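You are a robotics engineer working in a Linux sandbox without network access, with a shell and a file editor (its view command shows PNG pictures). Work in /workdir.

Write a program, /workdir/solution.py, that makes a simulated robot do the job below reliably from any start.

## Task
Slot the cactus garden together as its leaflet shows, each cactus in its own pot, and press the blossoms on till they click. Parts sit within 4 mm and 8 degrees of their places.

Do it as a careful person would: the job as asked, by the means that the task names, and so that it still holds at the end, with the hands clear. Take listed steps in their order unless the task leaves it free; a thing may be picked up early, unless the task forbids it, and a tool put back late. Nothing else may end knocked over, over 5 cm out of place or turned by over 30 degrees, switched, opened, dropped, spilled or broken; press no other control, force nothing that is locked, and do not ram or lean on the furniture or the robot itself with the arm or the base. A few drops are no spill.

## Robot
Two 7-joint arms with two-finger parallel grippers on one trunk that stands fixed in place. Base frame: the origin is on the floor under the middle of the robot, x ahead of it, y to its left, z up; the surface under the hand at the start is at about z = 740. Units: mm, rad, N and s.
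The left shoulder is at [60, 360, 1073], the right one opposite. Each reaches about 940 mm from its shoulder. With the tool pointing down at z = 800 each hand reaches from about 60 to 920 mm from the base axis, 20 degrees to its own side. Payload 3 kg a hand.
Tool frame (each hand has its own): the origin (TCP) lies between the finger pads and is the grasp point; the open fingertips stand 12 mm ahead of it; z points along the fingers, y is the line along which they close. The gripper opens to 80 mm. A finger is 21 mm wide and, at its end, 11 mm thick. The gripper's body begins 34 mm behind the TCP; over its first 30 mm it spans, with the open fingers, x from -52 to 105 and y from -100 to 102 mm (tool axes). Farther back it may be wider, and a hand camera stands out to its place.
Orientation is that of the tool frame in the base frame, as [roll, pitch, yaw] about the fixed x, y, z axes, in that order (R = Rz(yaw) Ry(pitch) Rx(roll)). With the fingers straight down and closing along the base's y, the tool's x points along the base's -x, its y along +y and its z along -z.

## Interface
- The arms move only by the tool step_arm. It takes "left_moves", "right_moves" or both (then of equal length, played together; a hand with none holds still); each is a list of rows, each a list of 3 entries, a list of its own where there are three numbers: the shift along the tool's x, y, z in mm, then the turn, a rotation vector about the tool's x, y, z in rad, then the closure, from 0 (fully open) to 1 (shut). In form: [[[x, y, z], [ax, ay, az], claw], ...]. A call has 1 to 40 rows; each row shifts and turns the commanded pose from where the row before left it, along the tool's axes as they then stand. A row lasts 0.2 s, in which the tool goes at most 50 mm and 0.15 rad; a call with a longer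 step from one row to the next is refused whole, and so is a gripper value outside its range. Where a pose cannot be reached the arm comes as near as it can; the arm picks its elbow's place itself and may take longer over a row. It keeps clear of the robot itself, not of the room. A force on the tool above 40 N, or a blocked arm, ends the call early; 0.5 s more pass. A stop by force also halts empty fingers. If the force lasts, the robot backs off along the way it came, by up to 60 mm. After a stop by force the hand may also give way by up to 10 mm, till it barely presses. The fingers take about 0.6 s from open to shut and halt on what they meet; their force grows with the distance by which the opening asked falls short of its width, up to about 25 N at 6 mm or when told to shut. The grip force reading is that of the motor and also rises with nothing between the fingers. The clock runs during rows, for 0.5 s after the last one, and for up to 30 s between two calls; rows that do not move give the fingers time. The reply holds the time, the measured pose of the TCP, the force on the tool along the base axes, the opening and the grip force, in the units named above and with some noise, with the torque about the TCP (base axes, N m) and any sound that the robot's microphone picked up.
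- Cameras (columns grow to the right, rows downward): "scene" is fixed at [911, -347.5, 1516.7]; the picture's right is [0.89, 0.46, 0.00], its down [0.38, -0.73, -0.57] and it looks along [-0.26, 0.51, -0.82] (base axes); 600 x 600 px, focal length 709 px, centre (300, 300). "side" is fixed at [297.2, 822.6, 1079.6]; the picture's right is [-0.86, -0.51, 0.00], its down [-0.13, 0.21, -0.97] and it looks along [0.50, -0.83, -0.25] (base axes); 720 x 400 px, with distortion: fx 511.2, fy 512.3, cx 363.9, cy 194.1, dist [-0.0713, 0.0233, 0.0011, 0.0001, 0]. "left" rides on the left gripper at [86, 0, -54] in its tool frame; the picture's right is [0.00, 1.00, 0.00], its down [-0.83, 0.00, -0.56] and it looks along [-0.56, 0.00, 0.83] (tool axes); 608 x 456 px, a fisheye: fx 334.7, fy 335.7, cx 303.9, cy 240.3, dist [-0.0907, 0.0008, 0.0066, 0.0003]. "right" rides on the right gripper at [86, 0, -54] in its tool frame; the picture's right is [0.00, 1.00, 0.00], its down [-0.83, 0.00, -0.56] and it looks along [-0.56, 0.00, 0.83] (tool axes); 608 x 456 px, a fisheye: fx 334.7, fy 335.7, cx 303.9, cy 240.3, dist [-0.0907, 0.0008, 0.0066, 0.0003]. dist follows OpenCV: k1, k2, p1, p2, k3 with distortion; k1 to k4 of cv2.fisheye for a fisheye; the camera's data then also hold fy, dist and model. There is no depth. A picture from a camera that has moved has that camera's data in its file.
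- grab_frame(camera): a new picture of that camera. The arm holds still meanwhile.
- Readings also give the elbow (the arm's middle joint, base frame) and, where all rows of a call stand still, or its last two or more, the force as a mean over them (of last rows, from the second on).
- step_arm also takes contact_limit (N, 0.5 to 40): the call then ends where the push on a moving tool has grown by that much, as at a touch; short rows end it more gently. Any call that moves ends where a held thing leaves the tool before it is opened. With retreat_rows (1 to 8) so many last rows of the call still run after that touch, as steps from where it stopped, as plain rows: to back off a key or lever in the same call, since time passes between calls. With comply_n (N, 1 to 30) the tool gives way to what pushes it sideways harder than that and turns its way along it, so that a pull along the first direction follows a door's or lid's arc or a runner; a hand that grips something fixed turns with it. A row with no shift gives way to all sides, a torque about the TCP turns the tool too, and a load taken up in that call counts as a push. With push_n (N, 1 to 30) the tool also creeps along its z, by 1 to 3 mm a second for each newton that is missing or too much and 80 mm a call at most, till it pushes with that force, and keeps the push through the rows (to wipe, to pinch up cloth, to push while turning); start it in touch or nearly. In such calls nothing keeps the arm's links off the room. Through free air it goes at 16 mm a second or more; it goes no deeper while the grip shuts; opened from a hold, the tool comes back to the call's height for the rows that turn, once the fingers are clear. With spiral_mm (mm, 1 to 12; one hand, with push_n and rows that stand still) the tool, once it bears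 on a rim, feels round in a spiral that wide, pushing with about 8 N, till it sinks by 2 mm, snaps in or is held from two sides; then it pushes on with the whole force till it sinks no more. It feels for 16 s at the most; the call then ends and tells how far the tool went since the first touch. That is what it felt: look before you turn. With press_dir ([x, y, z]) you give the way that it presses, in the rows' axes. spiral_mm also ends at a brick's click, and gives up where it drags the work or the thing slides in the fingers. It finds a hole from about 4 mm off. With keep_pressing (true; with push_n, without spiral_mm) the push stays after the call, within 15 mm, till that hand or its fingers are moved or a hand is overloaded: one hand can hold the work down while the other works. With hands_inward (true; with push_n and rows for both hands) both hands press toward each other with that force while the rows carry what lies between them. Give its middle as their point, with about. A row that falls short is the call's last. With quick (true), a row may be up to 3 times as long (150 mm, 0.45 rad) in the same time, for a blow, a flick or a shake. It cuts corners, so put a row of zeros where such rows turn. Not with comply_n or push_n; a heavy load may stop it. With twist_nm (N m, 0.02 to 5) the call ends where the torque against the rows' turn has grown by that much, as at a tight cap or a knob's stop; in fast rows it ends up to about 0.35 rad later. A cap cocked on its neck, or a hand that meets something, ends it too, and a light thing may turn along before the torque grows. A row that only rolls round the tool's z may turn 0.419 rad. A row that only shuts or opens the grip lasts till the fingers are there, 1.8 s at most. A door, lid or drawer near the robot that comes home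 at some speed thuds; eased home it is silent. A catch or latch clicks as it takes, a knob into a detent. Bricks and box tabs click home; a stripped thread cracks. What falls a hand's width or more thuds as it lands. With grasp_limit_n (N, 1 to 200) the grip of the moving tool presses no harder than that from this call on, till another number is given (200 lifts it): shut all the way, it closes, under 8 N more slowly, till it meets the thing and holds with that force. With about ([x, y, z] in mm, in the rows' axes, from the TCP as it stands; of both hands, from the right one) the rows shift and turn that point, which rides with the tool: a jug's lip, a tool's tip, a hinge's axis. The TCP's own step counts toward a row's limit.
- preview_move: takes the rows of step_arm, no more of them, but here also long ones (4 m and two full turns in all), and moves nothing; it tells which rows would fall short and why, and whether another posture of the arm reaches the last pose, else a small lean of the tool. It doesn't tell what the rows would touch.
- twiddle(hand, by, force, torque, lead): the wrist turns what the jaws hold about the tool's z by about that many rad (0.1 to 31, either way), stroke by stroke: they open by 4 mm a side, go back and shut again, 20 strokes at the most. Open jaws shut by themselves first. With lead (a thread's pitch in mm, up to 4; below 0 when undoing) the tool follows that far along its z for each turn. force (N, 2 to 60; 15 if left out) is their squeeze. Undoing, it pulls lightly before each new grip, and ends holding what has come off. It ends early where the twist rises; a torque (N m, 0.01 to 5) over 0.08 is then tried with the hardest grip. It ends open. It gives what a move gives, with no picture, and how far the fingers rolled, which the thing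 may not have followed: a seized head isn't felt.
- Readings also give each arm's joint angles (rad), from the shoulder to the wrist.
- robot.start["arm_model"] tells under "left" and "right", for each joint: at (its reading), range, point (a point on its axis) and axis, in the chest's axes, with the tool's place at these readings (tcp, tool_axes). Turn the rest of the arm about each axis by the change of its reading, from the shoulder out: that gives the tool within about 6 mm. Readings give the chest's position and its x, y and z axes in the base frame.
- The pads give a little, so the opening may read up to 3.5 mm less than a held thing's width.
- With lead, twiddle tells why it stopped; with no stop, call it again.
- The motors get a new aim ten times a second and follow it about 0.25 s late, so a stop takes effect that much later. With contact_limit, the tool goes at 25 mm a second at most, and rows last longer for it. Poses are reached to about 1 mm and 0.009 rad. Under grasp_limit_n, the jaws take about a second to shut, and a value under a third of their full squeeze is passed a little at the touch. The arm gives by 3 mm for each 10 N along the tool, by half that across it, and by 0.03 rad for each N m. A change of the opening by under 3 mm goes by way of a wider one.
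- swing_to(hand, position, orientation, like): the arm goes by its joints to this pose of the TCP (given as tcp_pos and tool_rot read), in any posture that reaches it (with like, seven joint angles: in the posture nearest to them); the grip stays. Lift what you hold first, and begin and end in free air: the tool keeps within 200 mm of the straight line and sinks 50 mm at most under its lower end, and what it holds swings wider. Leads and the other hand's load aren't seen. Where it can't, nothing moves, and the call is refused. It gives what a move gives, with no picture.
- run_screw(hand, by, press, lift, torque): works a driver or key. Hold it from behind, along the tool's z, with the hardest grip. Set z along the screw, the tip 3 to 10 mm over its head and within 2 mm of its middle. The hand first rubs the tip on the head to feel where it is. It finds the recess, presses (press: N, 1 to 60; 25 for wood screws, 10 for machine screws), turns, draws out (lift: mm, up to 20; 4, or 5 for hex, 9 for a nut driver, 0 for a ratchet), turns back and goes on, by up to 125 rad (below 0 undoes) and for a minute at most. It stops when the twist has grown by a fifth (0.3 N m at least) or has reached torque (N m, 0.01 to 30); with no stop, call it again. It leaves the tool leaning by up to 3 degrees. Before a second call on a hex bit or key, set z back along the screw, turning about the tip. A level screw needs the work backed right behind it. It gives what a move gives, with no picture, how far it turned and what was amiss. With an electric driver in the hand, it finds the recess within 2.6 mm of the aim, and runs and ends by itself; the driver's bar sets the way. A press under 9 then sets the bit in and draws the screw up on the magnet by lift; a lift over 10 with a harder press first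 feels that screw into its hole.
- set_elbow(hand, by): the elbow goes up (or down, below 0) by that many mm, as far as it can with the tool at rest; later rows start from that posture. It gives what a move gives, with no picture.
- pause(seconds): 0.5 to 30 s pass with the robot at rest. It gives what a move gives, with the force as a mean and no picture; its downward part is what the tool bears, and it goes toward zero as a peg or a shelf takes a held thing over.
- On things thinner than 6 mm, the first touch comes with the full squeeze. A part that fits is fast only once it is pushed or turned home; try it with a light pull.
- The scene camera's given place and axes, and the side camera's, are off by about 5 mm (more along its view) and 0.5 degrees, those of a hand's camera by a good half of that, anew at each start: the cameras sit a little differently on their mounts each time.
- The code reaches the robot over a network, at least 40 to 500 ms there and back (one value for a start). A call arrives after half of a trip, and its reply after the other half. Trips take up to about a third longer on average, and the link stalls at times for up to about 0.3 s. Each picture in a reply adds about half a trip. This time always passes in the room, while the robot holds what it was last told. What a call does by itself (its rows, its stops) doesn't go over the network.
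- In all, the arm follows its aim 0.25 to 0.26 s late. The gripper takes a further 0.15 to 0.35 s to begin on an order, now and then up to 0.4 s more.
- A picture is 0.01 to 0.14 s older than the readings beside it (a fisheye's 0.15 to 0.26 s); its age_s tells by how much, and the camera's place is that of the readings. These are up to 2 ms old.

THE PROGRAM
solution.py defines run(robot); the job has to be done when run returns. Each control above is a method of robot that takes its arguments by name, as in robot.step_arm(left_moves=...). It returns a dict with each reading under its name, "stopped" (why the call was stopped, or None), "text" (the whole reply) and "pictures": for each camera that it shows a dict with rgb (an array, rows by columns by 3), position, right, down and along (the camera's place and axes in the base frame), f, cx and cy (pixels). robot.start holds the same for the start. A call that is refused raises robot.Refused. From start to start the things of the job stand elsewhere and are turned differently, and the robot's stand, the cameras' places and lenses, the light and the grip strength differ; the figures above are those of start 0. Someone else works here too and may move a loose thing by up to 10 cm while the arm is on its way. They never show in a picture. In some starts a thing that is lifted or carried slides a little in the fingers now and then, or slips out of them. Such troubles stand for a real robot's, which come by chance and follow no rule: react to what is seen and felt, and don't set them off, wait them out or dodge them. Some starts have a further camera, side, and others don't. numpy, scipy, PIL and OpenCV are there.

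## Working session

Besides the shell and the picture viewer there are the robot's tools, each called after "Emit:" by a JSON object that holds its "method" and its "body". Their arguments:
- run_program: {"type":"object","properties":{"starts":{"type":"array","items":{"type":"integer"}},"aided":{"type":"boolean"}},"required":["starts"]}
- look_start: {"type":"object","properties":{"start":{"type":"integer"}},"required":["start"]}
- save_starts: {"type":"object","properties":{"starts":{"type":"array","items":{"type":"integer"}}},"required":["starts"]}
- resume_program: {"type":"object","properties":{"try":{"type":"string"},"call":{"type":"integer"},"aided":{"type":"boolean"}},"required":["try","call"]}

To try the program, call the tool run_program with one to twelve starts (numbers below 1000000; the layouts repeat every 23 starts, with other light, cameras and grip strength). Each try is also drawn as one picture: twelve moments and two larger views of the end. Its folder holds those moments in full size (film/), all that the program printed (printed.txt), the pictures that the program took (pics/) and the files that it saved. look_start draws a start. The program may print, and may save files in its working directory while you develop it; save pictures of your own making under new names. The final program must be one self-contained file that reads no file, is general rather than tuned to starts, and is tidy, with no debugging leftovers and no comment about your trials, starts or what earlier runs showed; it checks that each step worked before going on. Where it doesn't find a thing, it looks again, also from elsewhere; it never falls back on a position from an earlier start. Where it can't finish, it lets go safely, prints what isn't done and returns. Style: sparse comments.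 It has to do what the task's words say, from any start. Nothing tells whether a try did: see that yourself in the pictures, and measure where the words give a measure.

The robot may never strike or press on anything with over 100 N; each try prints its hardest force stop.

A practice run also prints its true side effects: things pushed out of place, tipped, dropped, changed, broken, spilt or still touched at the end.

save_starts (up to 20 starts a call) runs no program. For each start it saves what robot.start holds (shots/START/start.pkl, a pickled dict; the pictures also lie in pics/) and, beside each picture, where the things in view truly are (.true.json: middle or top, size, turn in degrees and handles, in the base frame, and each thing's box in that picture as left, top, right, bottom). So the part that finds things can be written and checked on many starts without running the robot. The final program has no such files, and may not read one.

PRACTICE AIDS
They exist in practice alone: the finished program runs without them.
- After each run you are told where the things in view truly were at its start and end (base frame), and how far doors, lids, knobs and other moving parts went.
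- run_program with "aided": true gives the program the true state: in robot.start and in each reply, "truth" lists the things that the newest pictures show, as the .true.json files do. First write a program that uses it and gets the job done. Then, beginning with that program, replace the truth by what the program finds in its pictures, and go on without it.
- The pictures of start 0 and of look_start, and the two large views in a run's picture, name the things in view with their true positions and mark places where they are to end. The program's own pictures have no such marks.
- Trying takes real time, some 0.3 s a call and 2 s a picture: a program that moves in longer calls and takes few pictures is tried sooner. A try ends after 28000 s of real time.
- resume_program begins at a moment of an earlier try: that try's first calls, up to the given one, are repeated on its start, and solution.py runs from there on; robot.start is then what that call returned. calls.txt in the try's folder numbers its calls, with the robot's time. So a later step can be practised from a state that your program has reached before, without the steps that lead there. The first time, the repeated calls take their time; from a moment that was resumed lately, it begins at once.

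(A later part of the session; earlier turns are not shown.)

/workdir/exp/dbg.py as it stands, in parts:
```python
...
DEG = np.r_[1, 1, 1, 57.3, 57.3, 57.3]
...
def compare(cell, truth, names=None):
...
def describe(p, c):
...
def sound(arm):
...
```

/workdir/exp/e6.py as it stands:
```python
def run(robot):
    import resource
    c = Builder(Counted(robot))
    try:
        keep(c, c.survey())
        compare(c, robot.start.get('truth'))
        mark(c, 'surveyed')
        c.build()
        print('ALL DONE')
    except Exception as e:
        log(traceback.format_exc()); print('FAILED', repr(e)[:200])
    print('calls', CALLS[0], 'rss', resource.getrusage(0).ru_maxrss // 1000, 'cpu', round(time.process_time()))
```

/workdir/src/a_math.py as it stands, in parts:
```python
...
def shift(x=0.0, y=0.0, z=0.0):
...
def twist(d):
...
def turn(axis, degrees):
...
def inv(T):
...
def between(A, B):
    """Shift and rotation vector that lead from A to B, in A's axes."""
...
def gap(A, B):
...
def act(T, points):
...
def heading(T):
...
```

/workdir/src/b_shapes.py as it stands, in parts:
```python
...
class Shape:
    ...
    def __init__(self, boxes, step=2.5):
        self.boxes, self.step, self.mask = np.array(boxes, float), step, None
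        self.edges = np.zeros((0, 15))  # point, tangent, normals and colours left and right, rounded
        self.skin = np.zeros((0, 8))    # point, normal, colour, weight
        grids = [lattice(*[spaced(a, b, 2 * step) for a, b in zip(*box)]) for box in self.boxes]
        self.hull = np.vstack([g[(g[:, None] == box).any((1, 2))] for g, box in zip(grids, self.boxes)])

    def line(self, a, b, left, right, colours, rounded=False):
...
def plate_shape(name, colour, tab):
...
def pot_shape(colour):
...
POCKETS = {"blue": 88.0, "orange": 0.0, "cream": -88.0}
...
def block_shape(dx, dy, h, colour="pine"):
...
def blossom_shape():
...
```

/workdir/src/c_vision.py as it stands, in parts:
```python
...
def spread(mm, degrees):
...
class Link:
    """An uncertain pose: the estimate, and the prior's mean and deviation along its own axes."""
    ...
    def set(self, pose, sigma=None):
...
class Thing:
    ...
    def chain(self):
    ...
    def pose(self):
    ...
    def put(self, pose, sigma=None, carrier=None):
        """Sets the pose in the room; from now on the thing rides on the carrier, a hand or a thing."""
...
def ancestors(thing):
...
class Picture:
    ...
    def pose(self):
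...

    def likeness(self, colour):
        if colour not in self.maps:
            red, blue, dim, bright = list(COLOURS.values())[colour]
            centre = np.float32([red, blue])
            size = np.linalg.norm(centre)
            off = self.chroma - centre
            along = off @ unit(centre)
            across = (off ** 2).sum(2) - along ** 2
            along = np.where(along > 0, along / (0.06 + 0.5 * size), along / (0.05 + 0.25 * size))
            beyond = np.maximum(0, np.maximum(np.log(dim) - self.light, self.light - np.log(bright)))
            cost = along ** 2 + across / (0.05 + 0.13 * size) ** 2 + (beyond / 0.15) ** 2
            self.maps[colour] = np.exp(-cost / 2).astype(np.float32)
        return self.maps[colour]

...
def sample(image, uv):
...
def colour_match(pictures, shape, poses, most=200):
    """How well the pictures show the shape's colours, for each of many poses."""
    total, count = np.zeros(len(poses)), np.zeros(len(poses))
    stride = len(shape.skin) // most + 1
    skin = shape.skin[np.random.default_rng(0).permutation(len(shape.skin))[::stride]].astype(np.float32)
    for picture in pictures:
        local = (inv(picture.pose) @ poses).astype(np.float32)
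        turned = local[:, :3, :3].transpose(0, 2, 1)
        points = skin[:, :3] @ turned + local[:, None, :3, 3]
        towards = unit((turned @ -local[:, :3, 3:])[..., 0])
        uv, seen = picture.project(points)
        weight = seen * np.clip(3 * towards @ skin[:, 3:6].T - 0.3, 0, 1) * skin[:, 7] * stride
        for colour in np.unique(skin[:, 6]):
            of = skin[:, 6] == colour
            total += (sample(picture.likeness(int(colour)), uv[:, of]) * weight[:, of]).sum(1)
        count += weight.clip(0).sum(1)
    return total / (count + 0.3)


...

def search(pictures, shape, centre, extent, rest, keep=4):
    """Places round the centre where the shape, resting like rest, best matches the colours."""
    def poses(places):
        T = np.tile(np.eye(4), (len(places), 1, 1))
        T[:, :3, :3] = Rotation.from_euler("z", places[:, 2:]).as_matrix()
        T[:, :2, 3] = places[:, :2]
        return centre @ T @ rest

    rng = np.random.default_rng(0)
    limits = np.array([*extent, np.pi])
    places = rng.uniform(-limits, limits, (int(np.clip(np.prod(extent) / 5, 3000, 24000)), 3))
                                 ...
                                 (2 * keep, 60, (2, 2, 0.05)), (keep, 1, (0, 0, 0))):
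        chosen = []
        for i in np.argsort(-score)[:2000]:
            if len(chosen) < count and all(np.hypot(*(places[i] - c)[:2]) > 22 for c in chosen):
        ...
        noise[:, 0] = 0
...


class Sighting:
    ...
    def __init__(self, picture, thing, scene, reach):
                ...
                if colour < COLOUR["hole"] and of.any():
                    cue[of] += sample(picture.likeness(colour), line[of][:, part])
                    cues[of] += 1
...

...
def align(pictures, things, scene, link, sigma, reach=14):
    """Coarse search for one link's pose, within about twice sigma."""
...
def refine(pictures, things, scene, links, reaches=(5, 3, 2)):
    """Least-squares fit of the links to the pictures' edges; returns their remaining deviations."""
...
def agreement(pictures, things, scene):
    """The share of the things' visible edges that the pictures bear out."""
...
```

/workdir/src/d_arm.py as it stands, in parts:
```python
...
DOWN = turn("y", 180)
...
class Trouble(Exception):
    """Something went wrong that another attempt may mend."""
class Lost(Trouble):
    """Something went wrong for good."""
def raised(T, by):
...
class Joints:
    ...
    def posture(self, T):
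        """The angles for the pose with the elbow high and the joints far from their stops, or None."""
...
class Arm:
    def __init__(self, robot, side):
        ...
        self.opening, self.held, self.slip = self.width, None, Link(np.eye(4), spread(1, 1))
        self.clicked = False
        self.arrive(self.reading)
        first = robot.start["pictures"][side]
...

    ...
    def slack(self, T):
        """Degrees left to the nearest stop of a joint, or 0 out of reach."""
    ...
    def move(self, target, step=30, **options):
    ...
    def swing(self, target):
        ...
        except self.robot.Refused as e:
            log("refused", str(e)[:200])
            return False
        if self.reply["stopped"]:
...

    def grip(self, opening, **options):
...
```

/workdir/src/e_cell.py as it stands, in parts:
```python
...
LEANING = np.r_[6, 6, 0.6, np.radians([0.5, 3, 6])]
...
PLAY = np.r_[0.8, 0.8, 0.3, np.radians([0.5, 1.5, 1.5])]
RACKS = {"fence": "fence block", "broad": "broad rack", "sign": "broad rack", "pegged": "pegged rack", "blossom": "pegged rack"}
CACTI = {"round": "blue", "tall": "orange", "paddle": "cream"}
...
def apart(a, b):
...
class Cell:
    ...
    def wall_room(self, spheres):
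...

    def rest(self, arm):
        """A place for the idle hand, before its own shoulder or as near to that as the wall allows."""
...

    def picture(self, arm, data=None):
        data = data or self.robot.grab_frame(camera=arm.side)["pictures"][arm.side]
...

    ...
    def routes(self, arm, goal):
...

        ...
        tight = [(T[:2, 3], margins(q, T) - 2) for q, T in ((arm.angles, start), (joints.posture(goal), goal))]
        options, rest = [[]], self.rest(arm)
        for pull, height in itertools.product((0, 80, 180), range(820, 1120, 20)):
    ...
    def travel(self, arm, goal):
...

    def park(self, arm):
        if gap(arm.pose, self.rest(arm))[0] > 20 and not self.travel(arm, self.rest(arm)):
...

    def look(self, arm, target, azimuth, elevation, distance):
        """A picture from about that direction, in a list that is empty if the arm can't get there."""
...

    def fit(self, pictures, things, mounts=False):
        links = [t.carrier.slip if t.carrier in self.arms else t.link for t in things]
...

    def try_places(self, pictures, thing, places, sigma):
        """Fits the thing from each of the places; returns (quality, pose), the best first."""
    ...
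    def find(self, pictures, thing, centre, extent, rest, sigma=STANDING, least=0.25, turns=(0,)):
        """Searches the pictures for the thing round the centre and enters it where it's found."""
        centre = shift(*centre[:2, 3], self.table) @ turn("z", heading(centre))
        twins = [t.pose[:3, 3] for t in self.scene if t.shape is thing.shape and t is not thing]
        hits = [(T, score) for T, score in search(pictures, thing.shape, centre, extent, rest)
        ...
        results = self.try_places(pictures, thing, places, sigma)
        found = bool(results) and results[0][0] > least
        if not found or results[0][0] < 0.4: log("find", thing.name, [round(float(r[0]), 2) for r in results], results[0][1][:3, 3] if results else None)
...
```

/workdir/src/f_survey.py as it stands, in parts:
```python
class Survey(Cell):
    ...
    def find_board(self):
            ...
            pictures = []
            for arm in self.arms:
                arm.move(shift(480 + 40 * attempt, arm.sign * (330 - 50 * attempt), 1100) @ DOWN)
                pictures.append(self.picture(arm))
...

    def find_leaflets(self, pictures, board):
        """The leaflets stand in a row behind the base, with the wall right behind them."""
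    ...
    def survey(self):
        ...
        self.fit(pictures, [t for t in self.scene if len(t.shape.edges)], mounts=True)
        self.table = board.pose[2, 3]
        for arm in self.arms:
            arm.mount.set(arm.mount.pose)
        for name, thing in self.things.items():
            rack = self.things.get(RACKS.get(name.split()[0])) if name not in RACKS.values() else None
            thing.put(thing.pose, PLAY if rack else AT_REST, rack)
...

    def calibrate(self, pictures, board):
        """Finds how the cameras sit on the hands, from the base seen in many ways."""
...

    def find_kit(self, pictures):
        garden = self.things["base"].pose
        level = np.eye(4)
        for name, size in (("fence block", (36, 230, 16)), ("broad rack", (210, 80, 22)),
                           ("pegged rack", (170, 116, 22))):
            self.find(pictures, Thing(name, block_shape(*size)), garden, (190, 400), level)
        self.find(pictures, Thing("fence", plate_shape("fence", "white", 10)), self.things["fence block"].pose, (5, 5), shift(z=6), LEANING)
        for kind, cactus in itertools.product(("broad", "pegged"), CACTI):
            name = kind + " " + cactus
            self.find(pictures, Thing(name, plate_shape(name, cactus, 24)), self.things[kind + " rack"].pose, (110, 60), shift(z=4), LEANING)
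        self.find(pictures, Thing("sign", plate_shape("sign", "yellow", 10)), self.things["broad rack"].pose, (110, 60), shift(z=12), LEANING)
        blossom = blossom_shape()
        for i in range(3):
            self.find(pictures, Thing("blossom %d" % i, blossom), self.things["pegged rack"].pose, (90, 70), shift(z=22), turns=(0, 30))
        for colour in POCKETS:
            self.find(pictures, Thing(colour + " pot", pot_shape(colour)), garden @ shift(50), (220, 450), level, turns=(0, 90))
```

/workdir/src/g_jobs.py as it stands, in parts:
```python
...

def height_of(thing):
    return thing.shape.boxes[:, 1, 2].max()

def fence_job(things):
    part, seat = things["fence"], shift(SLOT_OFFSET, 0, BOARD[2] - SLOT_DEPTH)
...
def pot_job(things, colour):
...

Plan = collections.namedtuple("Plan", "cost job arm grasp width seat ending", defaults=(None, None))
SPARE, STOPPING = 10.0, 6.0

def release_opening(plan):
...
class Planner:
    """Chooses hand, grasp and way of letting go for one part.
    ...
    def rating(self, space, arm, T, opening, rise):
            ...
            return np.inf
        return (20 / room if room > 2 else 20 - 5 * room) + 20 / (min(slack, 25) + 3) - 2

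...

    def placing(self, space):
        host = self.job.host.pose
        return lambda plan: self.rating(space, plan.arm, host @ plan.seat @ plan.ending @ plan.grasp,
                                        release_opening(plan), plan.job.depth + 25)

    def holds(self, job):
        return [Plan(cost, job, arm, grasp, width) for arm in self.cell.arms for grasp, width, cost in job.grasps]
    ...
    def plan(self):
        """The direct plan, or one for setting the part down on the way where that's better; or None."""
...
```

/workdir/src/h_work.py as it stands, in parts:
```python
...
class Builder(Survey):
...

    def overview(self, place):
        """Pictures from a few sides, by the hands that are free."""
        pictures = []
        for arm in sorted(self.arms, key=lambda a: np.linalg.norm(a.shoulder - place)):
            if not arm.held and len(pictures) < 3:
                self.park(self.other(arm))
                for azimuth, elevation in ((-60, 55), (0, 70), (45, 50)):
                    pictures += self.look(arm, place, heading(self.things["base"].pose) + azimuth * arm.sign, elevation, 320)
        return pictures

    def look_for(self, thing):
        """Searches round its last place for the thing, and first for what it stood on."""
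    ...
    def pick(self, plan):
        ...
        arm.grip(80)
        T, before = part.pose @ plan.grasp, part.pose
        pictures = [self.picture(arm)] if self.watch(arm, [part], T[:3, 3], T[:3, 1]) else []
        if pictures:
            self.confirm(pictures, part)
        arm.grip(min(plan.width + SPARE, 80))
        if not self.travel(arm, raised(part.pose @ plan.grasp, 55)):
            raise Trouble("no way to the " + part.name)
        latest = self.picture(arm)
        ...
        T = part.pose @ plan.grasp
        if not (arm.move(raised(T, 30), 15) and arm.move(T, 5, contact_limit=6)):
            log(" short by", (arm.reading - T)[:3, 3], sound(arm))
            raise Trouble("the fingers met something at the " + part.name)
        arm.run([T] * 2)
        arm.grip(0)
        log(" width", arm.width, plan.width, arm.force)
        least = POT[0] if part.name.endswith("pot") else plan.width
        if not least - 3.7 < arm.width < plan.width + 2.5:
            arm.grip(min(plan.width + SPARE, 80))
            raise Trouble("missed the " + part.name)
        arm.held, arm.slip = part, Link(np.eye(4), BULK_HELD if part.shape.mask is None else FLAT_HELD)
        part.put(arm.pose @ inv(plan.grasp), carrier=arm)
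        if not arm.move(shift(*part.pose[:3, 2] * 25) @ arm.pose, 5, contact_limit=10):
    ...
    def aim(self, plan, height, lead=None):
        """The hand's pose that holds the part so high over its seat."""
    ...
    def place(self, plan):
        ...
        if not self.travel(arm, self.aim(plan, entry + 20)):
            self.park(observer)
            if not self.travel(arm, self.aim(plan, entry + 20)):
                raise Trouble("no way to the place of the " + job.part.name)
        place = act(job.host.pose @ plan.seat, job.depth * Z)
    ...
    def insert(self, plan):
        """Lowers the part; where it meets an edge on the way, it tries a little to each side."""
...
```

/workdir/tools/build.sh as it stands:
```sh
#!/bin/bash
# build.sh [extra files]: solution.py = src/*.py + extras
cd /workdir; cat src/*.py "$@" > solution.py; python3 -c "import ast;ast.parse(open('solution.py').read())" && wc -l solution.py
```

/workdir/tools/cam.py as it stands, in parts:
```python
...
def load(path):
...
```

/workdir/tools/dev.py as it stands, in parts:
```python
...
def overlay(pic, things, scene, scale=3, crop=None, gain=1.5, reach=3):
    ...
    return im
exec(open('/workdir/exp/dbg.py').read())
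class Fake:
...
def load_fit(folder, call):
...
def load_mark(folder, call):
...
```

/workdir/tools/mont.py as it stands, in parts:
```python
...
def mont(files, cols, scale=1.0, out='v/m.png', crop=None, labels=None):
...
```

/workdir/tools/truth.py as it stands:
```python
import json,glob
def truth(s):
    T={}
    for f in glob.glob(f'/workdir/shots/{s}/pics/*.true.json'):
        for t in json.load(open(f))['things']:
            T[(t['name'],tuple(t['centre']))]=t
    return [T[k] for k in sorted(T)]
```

```bash
cd /workdir; export OMP_NUM_THREADS=1 OPENBLAS_NUM_THREADS=1; cat runs/019_start1/log.txt | cut -c1-200 | head -12; python - <<'E'
exec(open('/workdir/tools/dev.py').read())
c,pics=load_fit('019_start1',30)
ims=[overlay(p,[t for t in c.scene if len(t.shape.edges)],c.scene,0.8,None,gain=1.3) for p in [pics[i] for i in (0,1,2,3,7,8,9,10,13)]]
mont(ims,3,1,'/workdir/v/a.png')
E
```

```text
leaflet [850.82  31.48 744.  ] -1.33 0.56
leaflet [ 836.18 -597.57  744.  ] -1.33 0.24
leaflet [854.06  32.39 742.38] -0.35 0.45
leaflet [ 850.12 -605.8   742.38] -0.35 0.37
find fence block [0.3, 0.29, 0.27, 0.27] [716.15 236.63 738.17]
find fence [] None
find broad round [0.39, 0.36] [681.76 260.84 743.04]
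find pegged tall [0.38, 0.23, 0.19] [ 703.89 -239.17  742.72]
find pegged paddle [0.35, 0.2] [ 701.29 -198.67  741.86]
find sign [0.35, 0.34, 0.26] [633.7  274.   750.77]
find blossom 1 [0.36, 0.36, 0.34, 0.31] [ 590.31 -209.24  760.57]
find blossom 2 [0.34, 0.31] [ 623.21 -166.47  760.36]
```

View /workdir/v/a.png

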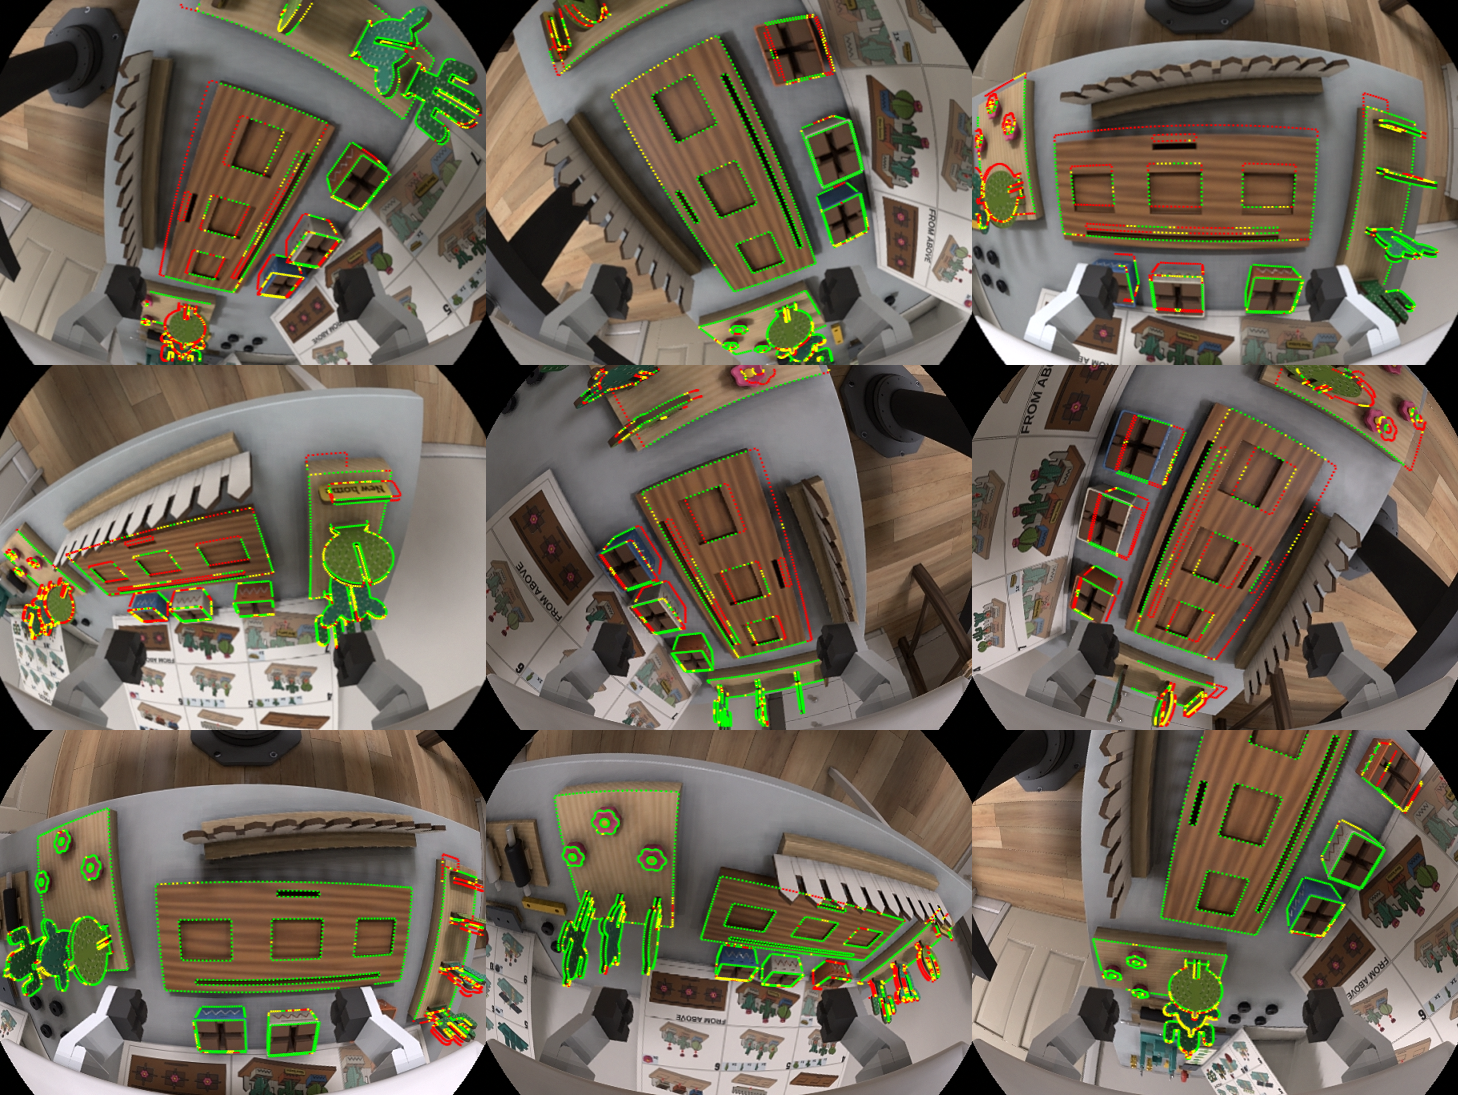

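```bash
cd /workdir; export OMP_NUM_THREADS=1 OPENBLAS_NUM_THREADS=1; grep -i "base" runs/019_start1/moves.txt; tail -8 runs/019_start1/log.txt | head -2 | cut -c1-700; python - <<'E'
exec(open('/workdir/tools/dev.py').read())
c,pics=load_fit('019_start1',30)
t=[x for x in c.robot.start['truth'] if x['name']=='garden base'][0]
b=c.things['base']; print('est',b.pose[:3,3],heading(b.pose),'true',t['centre'],t['yaw'])
for a in c.arms:
    m0=inv(a.reading)
    print(a.side,'mount',between(Arm(c.robot,a.side).mount.pose,a.mount.pose)*DEG)
for i,p in enumerate(pics):
    l=p.chain[0]; d0=between(l.mean,l.pose)*DEG; a0=agreement([p],[b],[b]); before=b.pose
    b.link.sigma=np.r_[10,10,1,np.radians([.1,.1,3])]
    align([p],[b],[b],b.link,np.r_[6,6,1,1e-4,1e-4,0.01],20); b.link.set(b.link.pose); refine([p],[b],[b],[b.link])
    print(i,'link',d0,'agree %.2f -> %.2f'%(a0,agreement([p],[b],[b])),(b.pose-before)[:3,3], 'age',p.data.get('age_s'))
    b.link.set(before)
E
```

```text
1 garden base [705.0, 35.0, 748.0] yaw -90.0 tilt 0 FIRST
  File "solution.py", line 1177, in leaflet_steps
    return [[fence_job(things)], [pot_job(things, colour) for colour in POCKETS],
est [700.01  33.48 738.39] 0.19279053584215267 true [705.0, 35.0, 748.0] -90.0
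left mount [ 0.38 -0.14  5.    0.13 -0.07 -0.44]
right mount [-0.15  0.72  2.25  0.14  0.11 -0.09]
0 link [-0.66  2.64  0.12 -0.39 -0.25  0.14] agree 0.32 -> 0.74 [7.78 0.03 0.05] age 0.236
1 link [-0.98 -1.69 -0.25  0.35 -0.14  0.09] agree 0.62 -> 0.62 [0.05 0.28 0.35] age 0.23
2 link [-1.59 -0.01 -0.92  0.18 -0.19 -0.15] agree 0.30 -> 0.72 [ 8.08  0.   -0.05] age 0.241
3 link [-0.   -0.49  0.39  0.05 -0.07  0.04] agree 0.31 -> 0.66 [7.07 0.09 0.3 ] age 0.238
4 link [ 0.23 -0.69  0.57 -0.04 -0.07 -0.26] agree 0.36 -> 0.75 [8.01 0.07 0.2 ] age 0.248
5 link [ 1.63  0.89  0.39 -0.18  0.74  0.29] agree 0.70 -> 0.73 [-0.02  0.15  0.13] age 0.261
6 link [ 1.28 -0.64 -0.24  0.05 -0.01 -0.18] agree 0.30 -> 0.75 [ 7.73 -0.15  0.81] age 0.243
7 link [-1.72 -0.02  0.39  0.04 -0.05  0.1 ] agree 0.33 -> 0.80 [ 7.8  -0.11  0.2 ] age 0.177
8 link [ 1.28 -2.26  0.9   0.38  0.14  0.13] agree 0.30 -> 0.73 [13.62  0.4  -0.7 ] age 0.164
9 link [ 0.84  1.18  0.44  0.03 -0.03  0.03] agree 0.79 -> 0.80 [-0.13 -0.13  0.38] age 0.172
10 link [ 1.99  1.79 -1.74 -0.32  0.14 -0.04] agree 0.71 -> 0.71 [-0.19 -0.19  0.14] age 0.193
11 link [-0.8  -0.65  0.01  0.08 -0.1  -0.01] agree 0.81 -> 0.82 [ 0.03 -0.13  0.05] age 0.166
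12 link [ 0.19  1.21  0.4  -0.21  0.06 -0.05] agree 0.81 -> 0.81 [-0.   -0.03  0.03] age 0.191
13 link [-1.84 -1.26 -0.4  -0.01 -0.16 -0.17] agree 0.83 -> 0.83 [0.03 0.04 0.03] age 0.174
```

```bash
cd /workdir; export OMP_NUM_THREADS=1 OPENBLAS_NUM_THREADS=1; python - <<'E'
s=open('src/f_survey.py').read()
old=s[s.index('        for arm in self.arms:\n            own = [p for p'):s.index('        self.table = board.pose[2, 3]\n        turned')]
new='''        for wide in (spread(6, 0.5), spread(2, 0.2)):
            for picture in pictures:
                hand = picture.chain[0]
                hand.pose = hand.mean
                align([picture], [board], self.scene, hand, wide, 30)
            self.fit(pictures, [board], mounts=True)
'''
open('src/f_survey.py','w').write(s.replace(old,new))
s=open('src/c_vision.py').read()
s=s.replace("self.maps[colour] = np.exp(-cost / 2).astype(np.float32)\n        return self.maps[colour]","self.maps[colour] = np.rint(255 * np.exp(-cost / 2)).astype(np.uint8)\n        return self.maps[colour]")
s=s.replace("total += (sample(picture.likeness(int(colour)), uv[:, of]) * weight[:, of]).sum(1)","total += (sample(picture.likeness(int(colour)), uv[:, of]) * weight[:, of]).sum(1) / 255")
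s=s.replace("cue[of] += sample(picture.likeness(colour), line[of][:, part])","cue[of] += sample(picture.likeness(colour), line[of][:, part]) / 255")
s=s.replace("    def likeness(self, colour):\n","    def likeness(self, colour):\n        \"\"\"How much each pixel is like the colour, from 0 to 255.\"\"\"\n")
open('src/c_vision.py','w').write(s)
E
cat > tools/resurvey.py <<'E'
exec(open('/workdir/tools/dev.py').read())
def log(*a):
    if VERBOSE: print(*[round(float(x), 2) if isinstance(x, (float, np.floating)) else x for x in a])
VERBOSE=False
def raw_survey(run):
    call=min(int(f[-8:-4]) for f in glob.glob(f'/workdir/runs/{run}/fit_*.pkl'))
    c=Builder(Fake(f'/workdir/runs/{run}/start.pkl')); s=pickle.load(open(f'/workdir/runs/{run}/fit_{call:04d}.pkl','rb'))
    board=c.find_board()
    pics=[Picture(p['data'],[Link(p['hand'][1],p['hand'][2]),c.arms[p['arm']].mount],c.arms[p['arm']].white,p['hands']) for p in s['pics']]
    return c,board,pics
E
cat > /tmp/q2.py <<'E'
exec(open('/workdir/tools/resurvey.py').read())
rng=np.random.default_rng(1)
for run in sys.argv[1:]:
    c,board,pics=raw_survey(run); b0=board.pose; m0=[a.mount.pose for a in c.arms]
    t=[x for x in c.robot.start['truth'] if x['name']=='garden base'][0]
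    print(run,'first',b0[:3,3]+(0,0,8)-t['centre'])
    for k in range(4):
        board.put(b0@twist(rng.normal(size=6)*np.r_[4,4,0,0,0,0.015]*(k>0)))
        for a,m in zip(c.arms,m0): a.mount.set(m@twist(rng.normal(size=6)*spread(1.5,0.2)*(k>0)))
        t0=time.time(); c.calibrate(pics,board)
        ag=np.array([agreement([p],[board],[board]) for p in pics])
        print('  ',board.pose[:3,3]+(0,0,8)-t['centre'],'%.2f %.2f'%(ag.min(),ag.mean()),'%.1fs'%(time.time()-t0))
E
(python /tmp/q2.py 019_start1 019_start2 019_start5 > /tmp/o1.txt 2>&1 &); python /tmp/q2.py 019_start10 019_start12 019_start20; sleep 3; cat /tmp/o1.txt
```

```text
019_start10 first [-2.48 -1.37  2.46]
   [-0.06 -0.36  0.42] 0.65 0.77 3.2s
   [-0.07 -0.37  0.32] 0.65 0.77 2.8s
   [-0.06 -0.35  0.41] 0.65 0.77 2.7s
   [-0.04 -0.34  0.7 ] 0.65 0.77 2.9s
019_start12 first [-4.14 -2.48  2.36]
   [-0.18 -0.06  0.28] 0.57 0.72 2.8s
   [-0.18 -0.06  0.33] 0.57 0.73 2.8s
   [-0.18 -0.06  0.44] 0.57 0.72 2.9s
   [-0.18 -0.06  0.32] 0.57 0.73 2.8s
019_start20 first [-5.56  1.64 -1.85]
   [ 0.22 -0.13  0.28] 0.66 0.76 2.7s
   [ 0.22 -0.14  0.34] 0.66 0.76 2.8s
   [ 0.21 -0.13  0.26] 0.66 0.76 2.8s
   [ 0.22 -0.14  0.35] 0.66 0.76 2.7s
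019_start1 first [-0.21 -3.12 -0.74]
   [ 0.06 -0.21  0.54] 0.62 0.75 3.6s
   [ 0.05 -0.21  0.46] 0.62 0.75 3.0s
   [ 0.06 -0.21  0.53] 0.62 0.75 3.5s
   [ 0.07 -0.21  0.77] 0.62 0.75 3.0s
019_start2 first [-2.98 -4.93 -5.03]
   [0.24 0.29 0.16] 0.63 0.74 2.8s
   [0.25 0.29 0.2 ] 0.63 0.74 2.8s
   [0.24 0.29 0.32] 0.63 0.74 2.9s
   [0.24 0.29 0.2 ] 0.63 0.74 3.0s
019_start5 first [ 0.88  0.02 -0.1 ]
   [ 0.13  0.07 -0.14] 0.64 0.74 3.2s
   [ 0.13  0.07 -0.07] 0.64 0.74 2.8s
   [ 0.12  0.07 -0.16] 0.64 0.74 3.0s
   [ 0.12  0.06 -0.06] 0.64 0.74 3.2s
```

```bash
cd /workdir; export OMP_NUM_THREADS=1 OPENBLAS_NUM_THREADS=1; cat > tools/ed.py <<'E'
def sub(f, old, new, count=1):
    f='/workdir/'+f; s=open(f).read()
    assert s.count(old)>=1, ('missing', old)
    assert count!=1 or s.count(old)==1, ('many', old)
    open(f,'w').write(s.replace(old,new))
def span(f, a, b, new):
    f='/workdir/'+f; s=open(f).read()
    i=s.index(a); j=s.index(b,i+1) if b else len(s)
    open(f,'w').write(s[:i]+new+s[j:])
E
python - <<'E'
exec(open('/workdir/tools/ed.py').read())
sub('src/c_vision.py','''def search(pictures, shape, centre, extent, rest, keep=4):
    """Places round the centre where the shape, resting like rest, best matches the colours."""
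''','''def taken(things, shape, poses):
    """For each of many poses, whether the shape's middle would lie in one of the things."""
    inside, middles = np.zeros(len(poses), bool), poses[:, :3] @ (0, 0, shape.height / 2, 1)
    for thing in things:
        local, boxes = act(inv(thing.pose), middles)[:, None], thing.shape.boxes
        inside |= ((local > boxes[:, 0] - (4, 4, 0)) & (local < boxes[:, 1] + (4, 4, 0))).all(2).any(1)
    return inside


def search(pictures, shape, centre, extent, rest, others, keep=4):
    """Free places round the centre where the shape, resting like rest, best matches the colours."""
''')
sub('src/c_vision.py','''        chosen = []
        for i in np.argsort(-score)[:2000]:''','''        chosen, score = [], score - taken(others, shape, poses(places))
        for i in np.argsort(-score)[:2000]:''')
sub('src/b_shapes.py','''        self.edges = np.zeros((0, 15))''','''        self.height = self.boxes[:, 1, 2].max()
        self.edges = np.zeros((0, 15))''')
span('src/g_jobs.py','def height_of','def fence_job','')
import re
for f in ('src/g_jobs.py','src/h_work.py'):
    s=open(f).read(); open(f,'w').write(re.sub(r'height_of\((\w+)\)',r'\1.shape.height',s))
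span('src/e_cell.py','        twins = [t.pose','        found = bool','''        others = [t for t in self.scene if thing not in ancestors(t)]
        hits = search(pictures, thing.shape, centre, extent, rest, others)
        least_score = max(0.1, 0.6 * hits[0][1])
        places = [T @ turn("z", a) for T, score in hits for a in turns if score > least_score]
        before, carrier, spread_before = thing.pose, thing.carrier, thing.link.sigma
        results = [r for r in self.try_places(pictures, thing, places, sigma) if not taken(others, thing.shape, r[1][None])]
''')
span('src/e_cell.py','    def rest(self, arm):','    def picture(','''    def rests(self, arm, poses=()):
        """Places for the idle hand before its own shoulder; first those clear of the other hand at the poses."""
        other = self.other(arm)
        spheres = np.vstack([other.spheres()] + [other.spheres(T) for T in poses if other.slack(T)])
        places = [shift(*arm.shoulder) @ turn("z", angle * arm.sign) @ shift(out, 0, up) @ DOWN
                  for out, up in ((370, -60), (290, -100), (220, -130)) for angle in (10, 0, -10, -20, -30, -40, -50)]
        places = [T for T in places if arm.slack(T)]
        return sorted(places, key=lambda T: -min(apart(arm.spheres(T), spheres), 1.5 * self.wall_room(arm.spheres(T)), 90))

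''')
sub('src/e_cell.py','options, rest = [[]], self.rest(arm)','options, rest = [[]], self.rests(arm)[0]')
span('src/e_cell.py','    def park(self, arm):','    def look(','''    def park(self, arm, poses=()):
        if not any(gap(arm.pose, T)[0] < 20 or self.travel(arm, T) for T in self.rests(arm, poses)[:5]):
            raise Trouble("the %s hand finds no way out" % arm.side)

''')
span('src/h_work.py','    def overview(self','    def look_for','')
sub('src/e_cell.py','    def fit(self, pictures','''    def overview(self, place):
        """Pictures from a few sides, by the hands that are free."""
        pictures = []
        for arm in sorted(self.arms, key=lambda a: np.linalg.norm(a.shoulder - place)):
            if not arm.held and len(pictures) < 3:
                self.park(self.other(arm), [shift(*place + 150 * Z) @ DOWN])
                for azimuth, elevation in ((-60, 55), (0, 70), (45, 50)):
                    pictures += self.look(arm, place, heading(self.things["base"].pose) + azimuth * arm.sign, elevation, 320)
        return pictures

    def fit(self, pictures''')
span('src/f_survey.py','    def find_kit(self',None,'''    def find_kit(self, pictures):
        def locate(name, shape, centre, extent, height=0, **options):
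            thing = Thing(name, shape)
            for side in (0, 0.6, -0.6, None):
                if self.find(pictures, thing, centre, extent, shift(z=height), **options):
                    return thing.pose
                if side is not None:
                    pictures.extend(self.overview(act(centre, side * extent[1] * Y)))
            raise Lost("the %s is not to be found" % name)

        garden = self.things["base"].pose
        racks = {name: locate(name, block_shape(*size), garden, (190, 400)) for name, size in BLOCKS.items()}
        locate("fence", plate_shape("fence", "white", 10), racks["fence block"], (5, 5), 6, sigma=LEANING)
        for kind, cactus in itertools.product(("broad", "pegged"), CACTI):
            name = kind + " " + cactus
            locate(name, plate_shape(name, cactus, 24), racks[kind + " rack"], (110, 60), 4, sigma=LEANING)
        locate("sign", plate_shape("sign", "yellow", 10), racks["broad rack"], (110, 60), 12, sigma=LEANING)
        for i in range(3):
            locate("blossom %d" % i, blossom_shape(), racks["pegged rack"], (90, 70), 22, turns=(0, 30))
        for colour in POCKETS:
            locate(colour + " pot", pot_shape(colour), garden @ shift(50), (220, 450), turns=(0, 90))


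''')
sub('src/e_cell.py','RACKS = {','BLOCKS = {"pegged rack": (170, 116, 22), "broad rack": (210, 80, 22), "fence block": (36, 230, 16)}\nRACKS = {')
sub('src/f_survey.py','if name not in RACKS.values() else','if name not in BLOCKS else')
# shunned poses
sub('src/d_arm.py','        self.clicked = False\n','        self.clicked, self.shunned = False, []\n')
sub('src/g_jobs.py','''        return (20 / room if room > 2 else 20 - 5 * room) + 20 / (min(slack, 25) + 3) - 2''','''        failures = sum(np.exp(-np.square(np.divide(gap(T, S), 12)).sum()) for S in arm.shunned)
        return (20 / room if room > 2 else 20 - 5 * room) + 20 / (min(slack, 25) + 3) - 2 + 8 * failures''')
sub('src/h_work.py','''        self.park(self.other(arm))
        arm.grip(80)
        T, before = part.pose @ plan.grasp, part.pose
''','''        T, before = part.pose @ plan.grasp, part.pose
        self.park(self.other(arm), [T, raised(T, 100), plan.target])
        arm.grip(80)
''')
sub('src/h_work.py','''            raise Trouble("no way to the " + part.name)''','''            arm.shunned.append(part.pose @ plan.grasp)
            raise Trouble("no way to the " + part.name)''')
span('src/h_work.py','        if not (arm.move(raised(T, 30), 15)','        arm.grip(0)','''        if not (arm.move(raised(T, 30), 15) and arm.move(T, 5, contact_limit=6)):
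            log(" short by", (arm.reading - T)[:3, 3], sound(arm))
            arm.shunned.append(T)
            if gap(T, arm.reading)[0] > 2:
                raise Trouble("the fingers met something at the " + part.name)
            T = raised(T, 3)
        arm.run([T] * 2)
''')
sub('src/h_work.py','''            raise Trouble("missed the " + part.name)''','''            arm.shunned.append(T)
            raise Trouble("missed the " + part.name)''')
sub('src/h_work.py','part.put(arm.pose @ inv(plan.grasp), carrier=arm)','part.put(part.pose, carrier=arm)')
sub('src/h_work.py','''            self.park(observer)
            if not self.travel(arm, self.aim(plan, entry + 20)):
''','''            self.park(observer, [plan.target])
            if not self.travel(arm, self.aim(plan, entry + 20)):
                arm.shunned.append(plan.target)
''')
sub('src/h_work.py','''            self.park(observer)
        if not self.insert(plan):
''','''            self.park(observer, [plan.target])
        if not self.insert(plan):
            arm.shunned.append(plan.target)
''')
span('src/g_jobs.py','Plan = collections','SPARE, STOP','''class Plan(collections.namedtuple("Plan", "cost job arm grasp width seat ending", defaults=(None, None))):
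    @property
    def target(self):
        """The hand's pose as it lets go."""
        return self.job.host.pose @ self.seat @ self.ending @ self.grasp


''')
span('src/g_jobs.py','    def placing(self','    def holds','''    def placing(self, space):
        return lambda plan: self.rating(space, plan.arm, plan.target, release_opening(plan), plan.job.depth + 25)

''')
sub('src/d_arm.py','''            log("refused", str(e)[:200])
            return False''','''            log("refused", str(e)[:60], self.side, target[:3, 3], self.pose[:3, 3], DEBUG_APART(self, target))
            return False''')
open('exp/dbg.py','a').write('''def DEBUG_APART(arm, target):
    import gc
    cell = [o for o in gc.get_objects() if isinstance(o, Cell)][0]
    a, b, o = arm.angles, arm.joints.posture(target), cell.other(arm).spheres()
    return np.array([apart(arm.joints.spheres(a + f * (b - a)), o) for f in np.linspace(0, 1, 6)]).round(), np.degrees(b).round()
''')
E
cat > /tmp/q3.py <<'E'
exec(open('/workdir/tools/resurvey.py').read())
VERBOSE=True
for run in sys.argv[1:]:
    c,board,pics=raw_survey(run); t0=time.time()
    c.calibrate(pics,board); c.find_leaflets(pics,board); c.find_kit(pics)
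    c.fit(pics, [t for t in c.scene if len(t.shape.edges)], mounts=True)
    compare(c,c.robot.start['truth']); print(time.time()-t0)
E
python /tmp/q3.py 019_start1 | cut -c1-700; cat > /tmp/q1.py <<'E'
exec(open('/workdir/tools/dev.py').read())
c,s=load_mark('019_start10',245)
a=c.arms[1]; o=c.arms[0]
p=Planner(c,pot_job(c.things,'orange')).plan(); print(describe(p,c))
G=c.things['orange pot'].pose@p.grasp
for T in c.rests(o,[G,raised(G,100),p.target])[:5]: print(T[:3,3],apart(a.spheres(G),o.spheres(T)),c.wall_room(o.spheres(T)),o.slack(T))
E
python /tmp/q1.py
```

```text
leaflet [850.82  31.48 744.  ] -1.33 0.56
leaflet [ 836.18 -597.57  744.  ] -1.33 0.24
leaflet [851.06  35.39 744.54] 0.24 0.53
leaflet [ 853.72 -605.8   744.54] 0.24 0.41
base [ 0.  -0.1  0.6] -0.1; fence [ 0.4 -0.4  0.6] 0.4; broad round [ 0.3 -0.2  0.4] -0.2; broad tall [ 0.1 -0.6  0.4] -0.2; broad paddle [0.1 0.1 0.4] -0.0; pegged round [0.1 0.5 0.6] 0.2; pegged tall [-0.9  0.5  0.7] 0.1 tilt 3; pegged paddle [-0.1 -0.4  0.3] 0.2; sign [0.8 0.3 0.5] -0.1; blossom 0 [-0.4  0.5 -0.1] -29.7; blossom 1 [-0.4  0.1 -0.1] -29.9; blossom 2 [-0.8  0.  -0.2] 29.9; blue pot [-0.3  0.2  1. ] -0.1; orange pot [-0.4 -0.3  1.1] 0.3; cream pot [-0.1 -0.3  1.1] -0.0
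20.778326511383057
r w53 t8 y45 e0/0 r5,7 s29,41 c4
[332.08 260.4  973.3 ] 84.61550346074856 63.03342658932837 6.389899295001044
[310.72 214.59 973.3 ] 75.86026869523752 105.84740125634164 6.389899295001044
[281.72 173.18 973.3 ] 78.77351576669233 153.20069996387667 6.38989929500107
[245.98 137.44 973.3 ] 74.89137347229735 203.65451669263024 6.389899295001044
[345.17 309.23 973.3 ] 95.24994045918257 26.059656918177097 6.38989929500107
```

```bash
cd /workdir; sed -i 's/((370, -60), (290, -100), (220, -130))/((370, -60), (290, -120))/' src/e_cell.py; tools/build.sh exp/dbg.py exp/e6.py; python -c "import ast;ast.parse(open('solution.py').read())"; python -m pyflakes solution.py 2>&1 | head
```

```text
1700 solution.py
python3.13: No module named pyflakes
```

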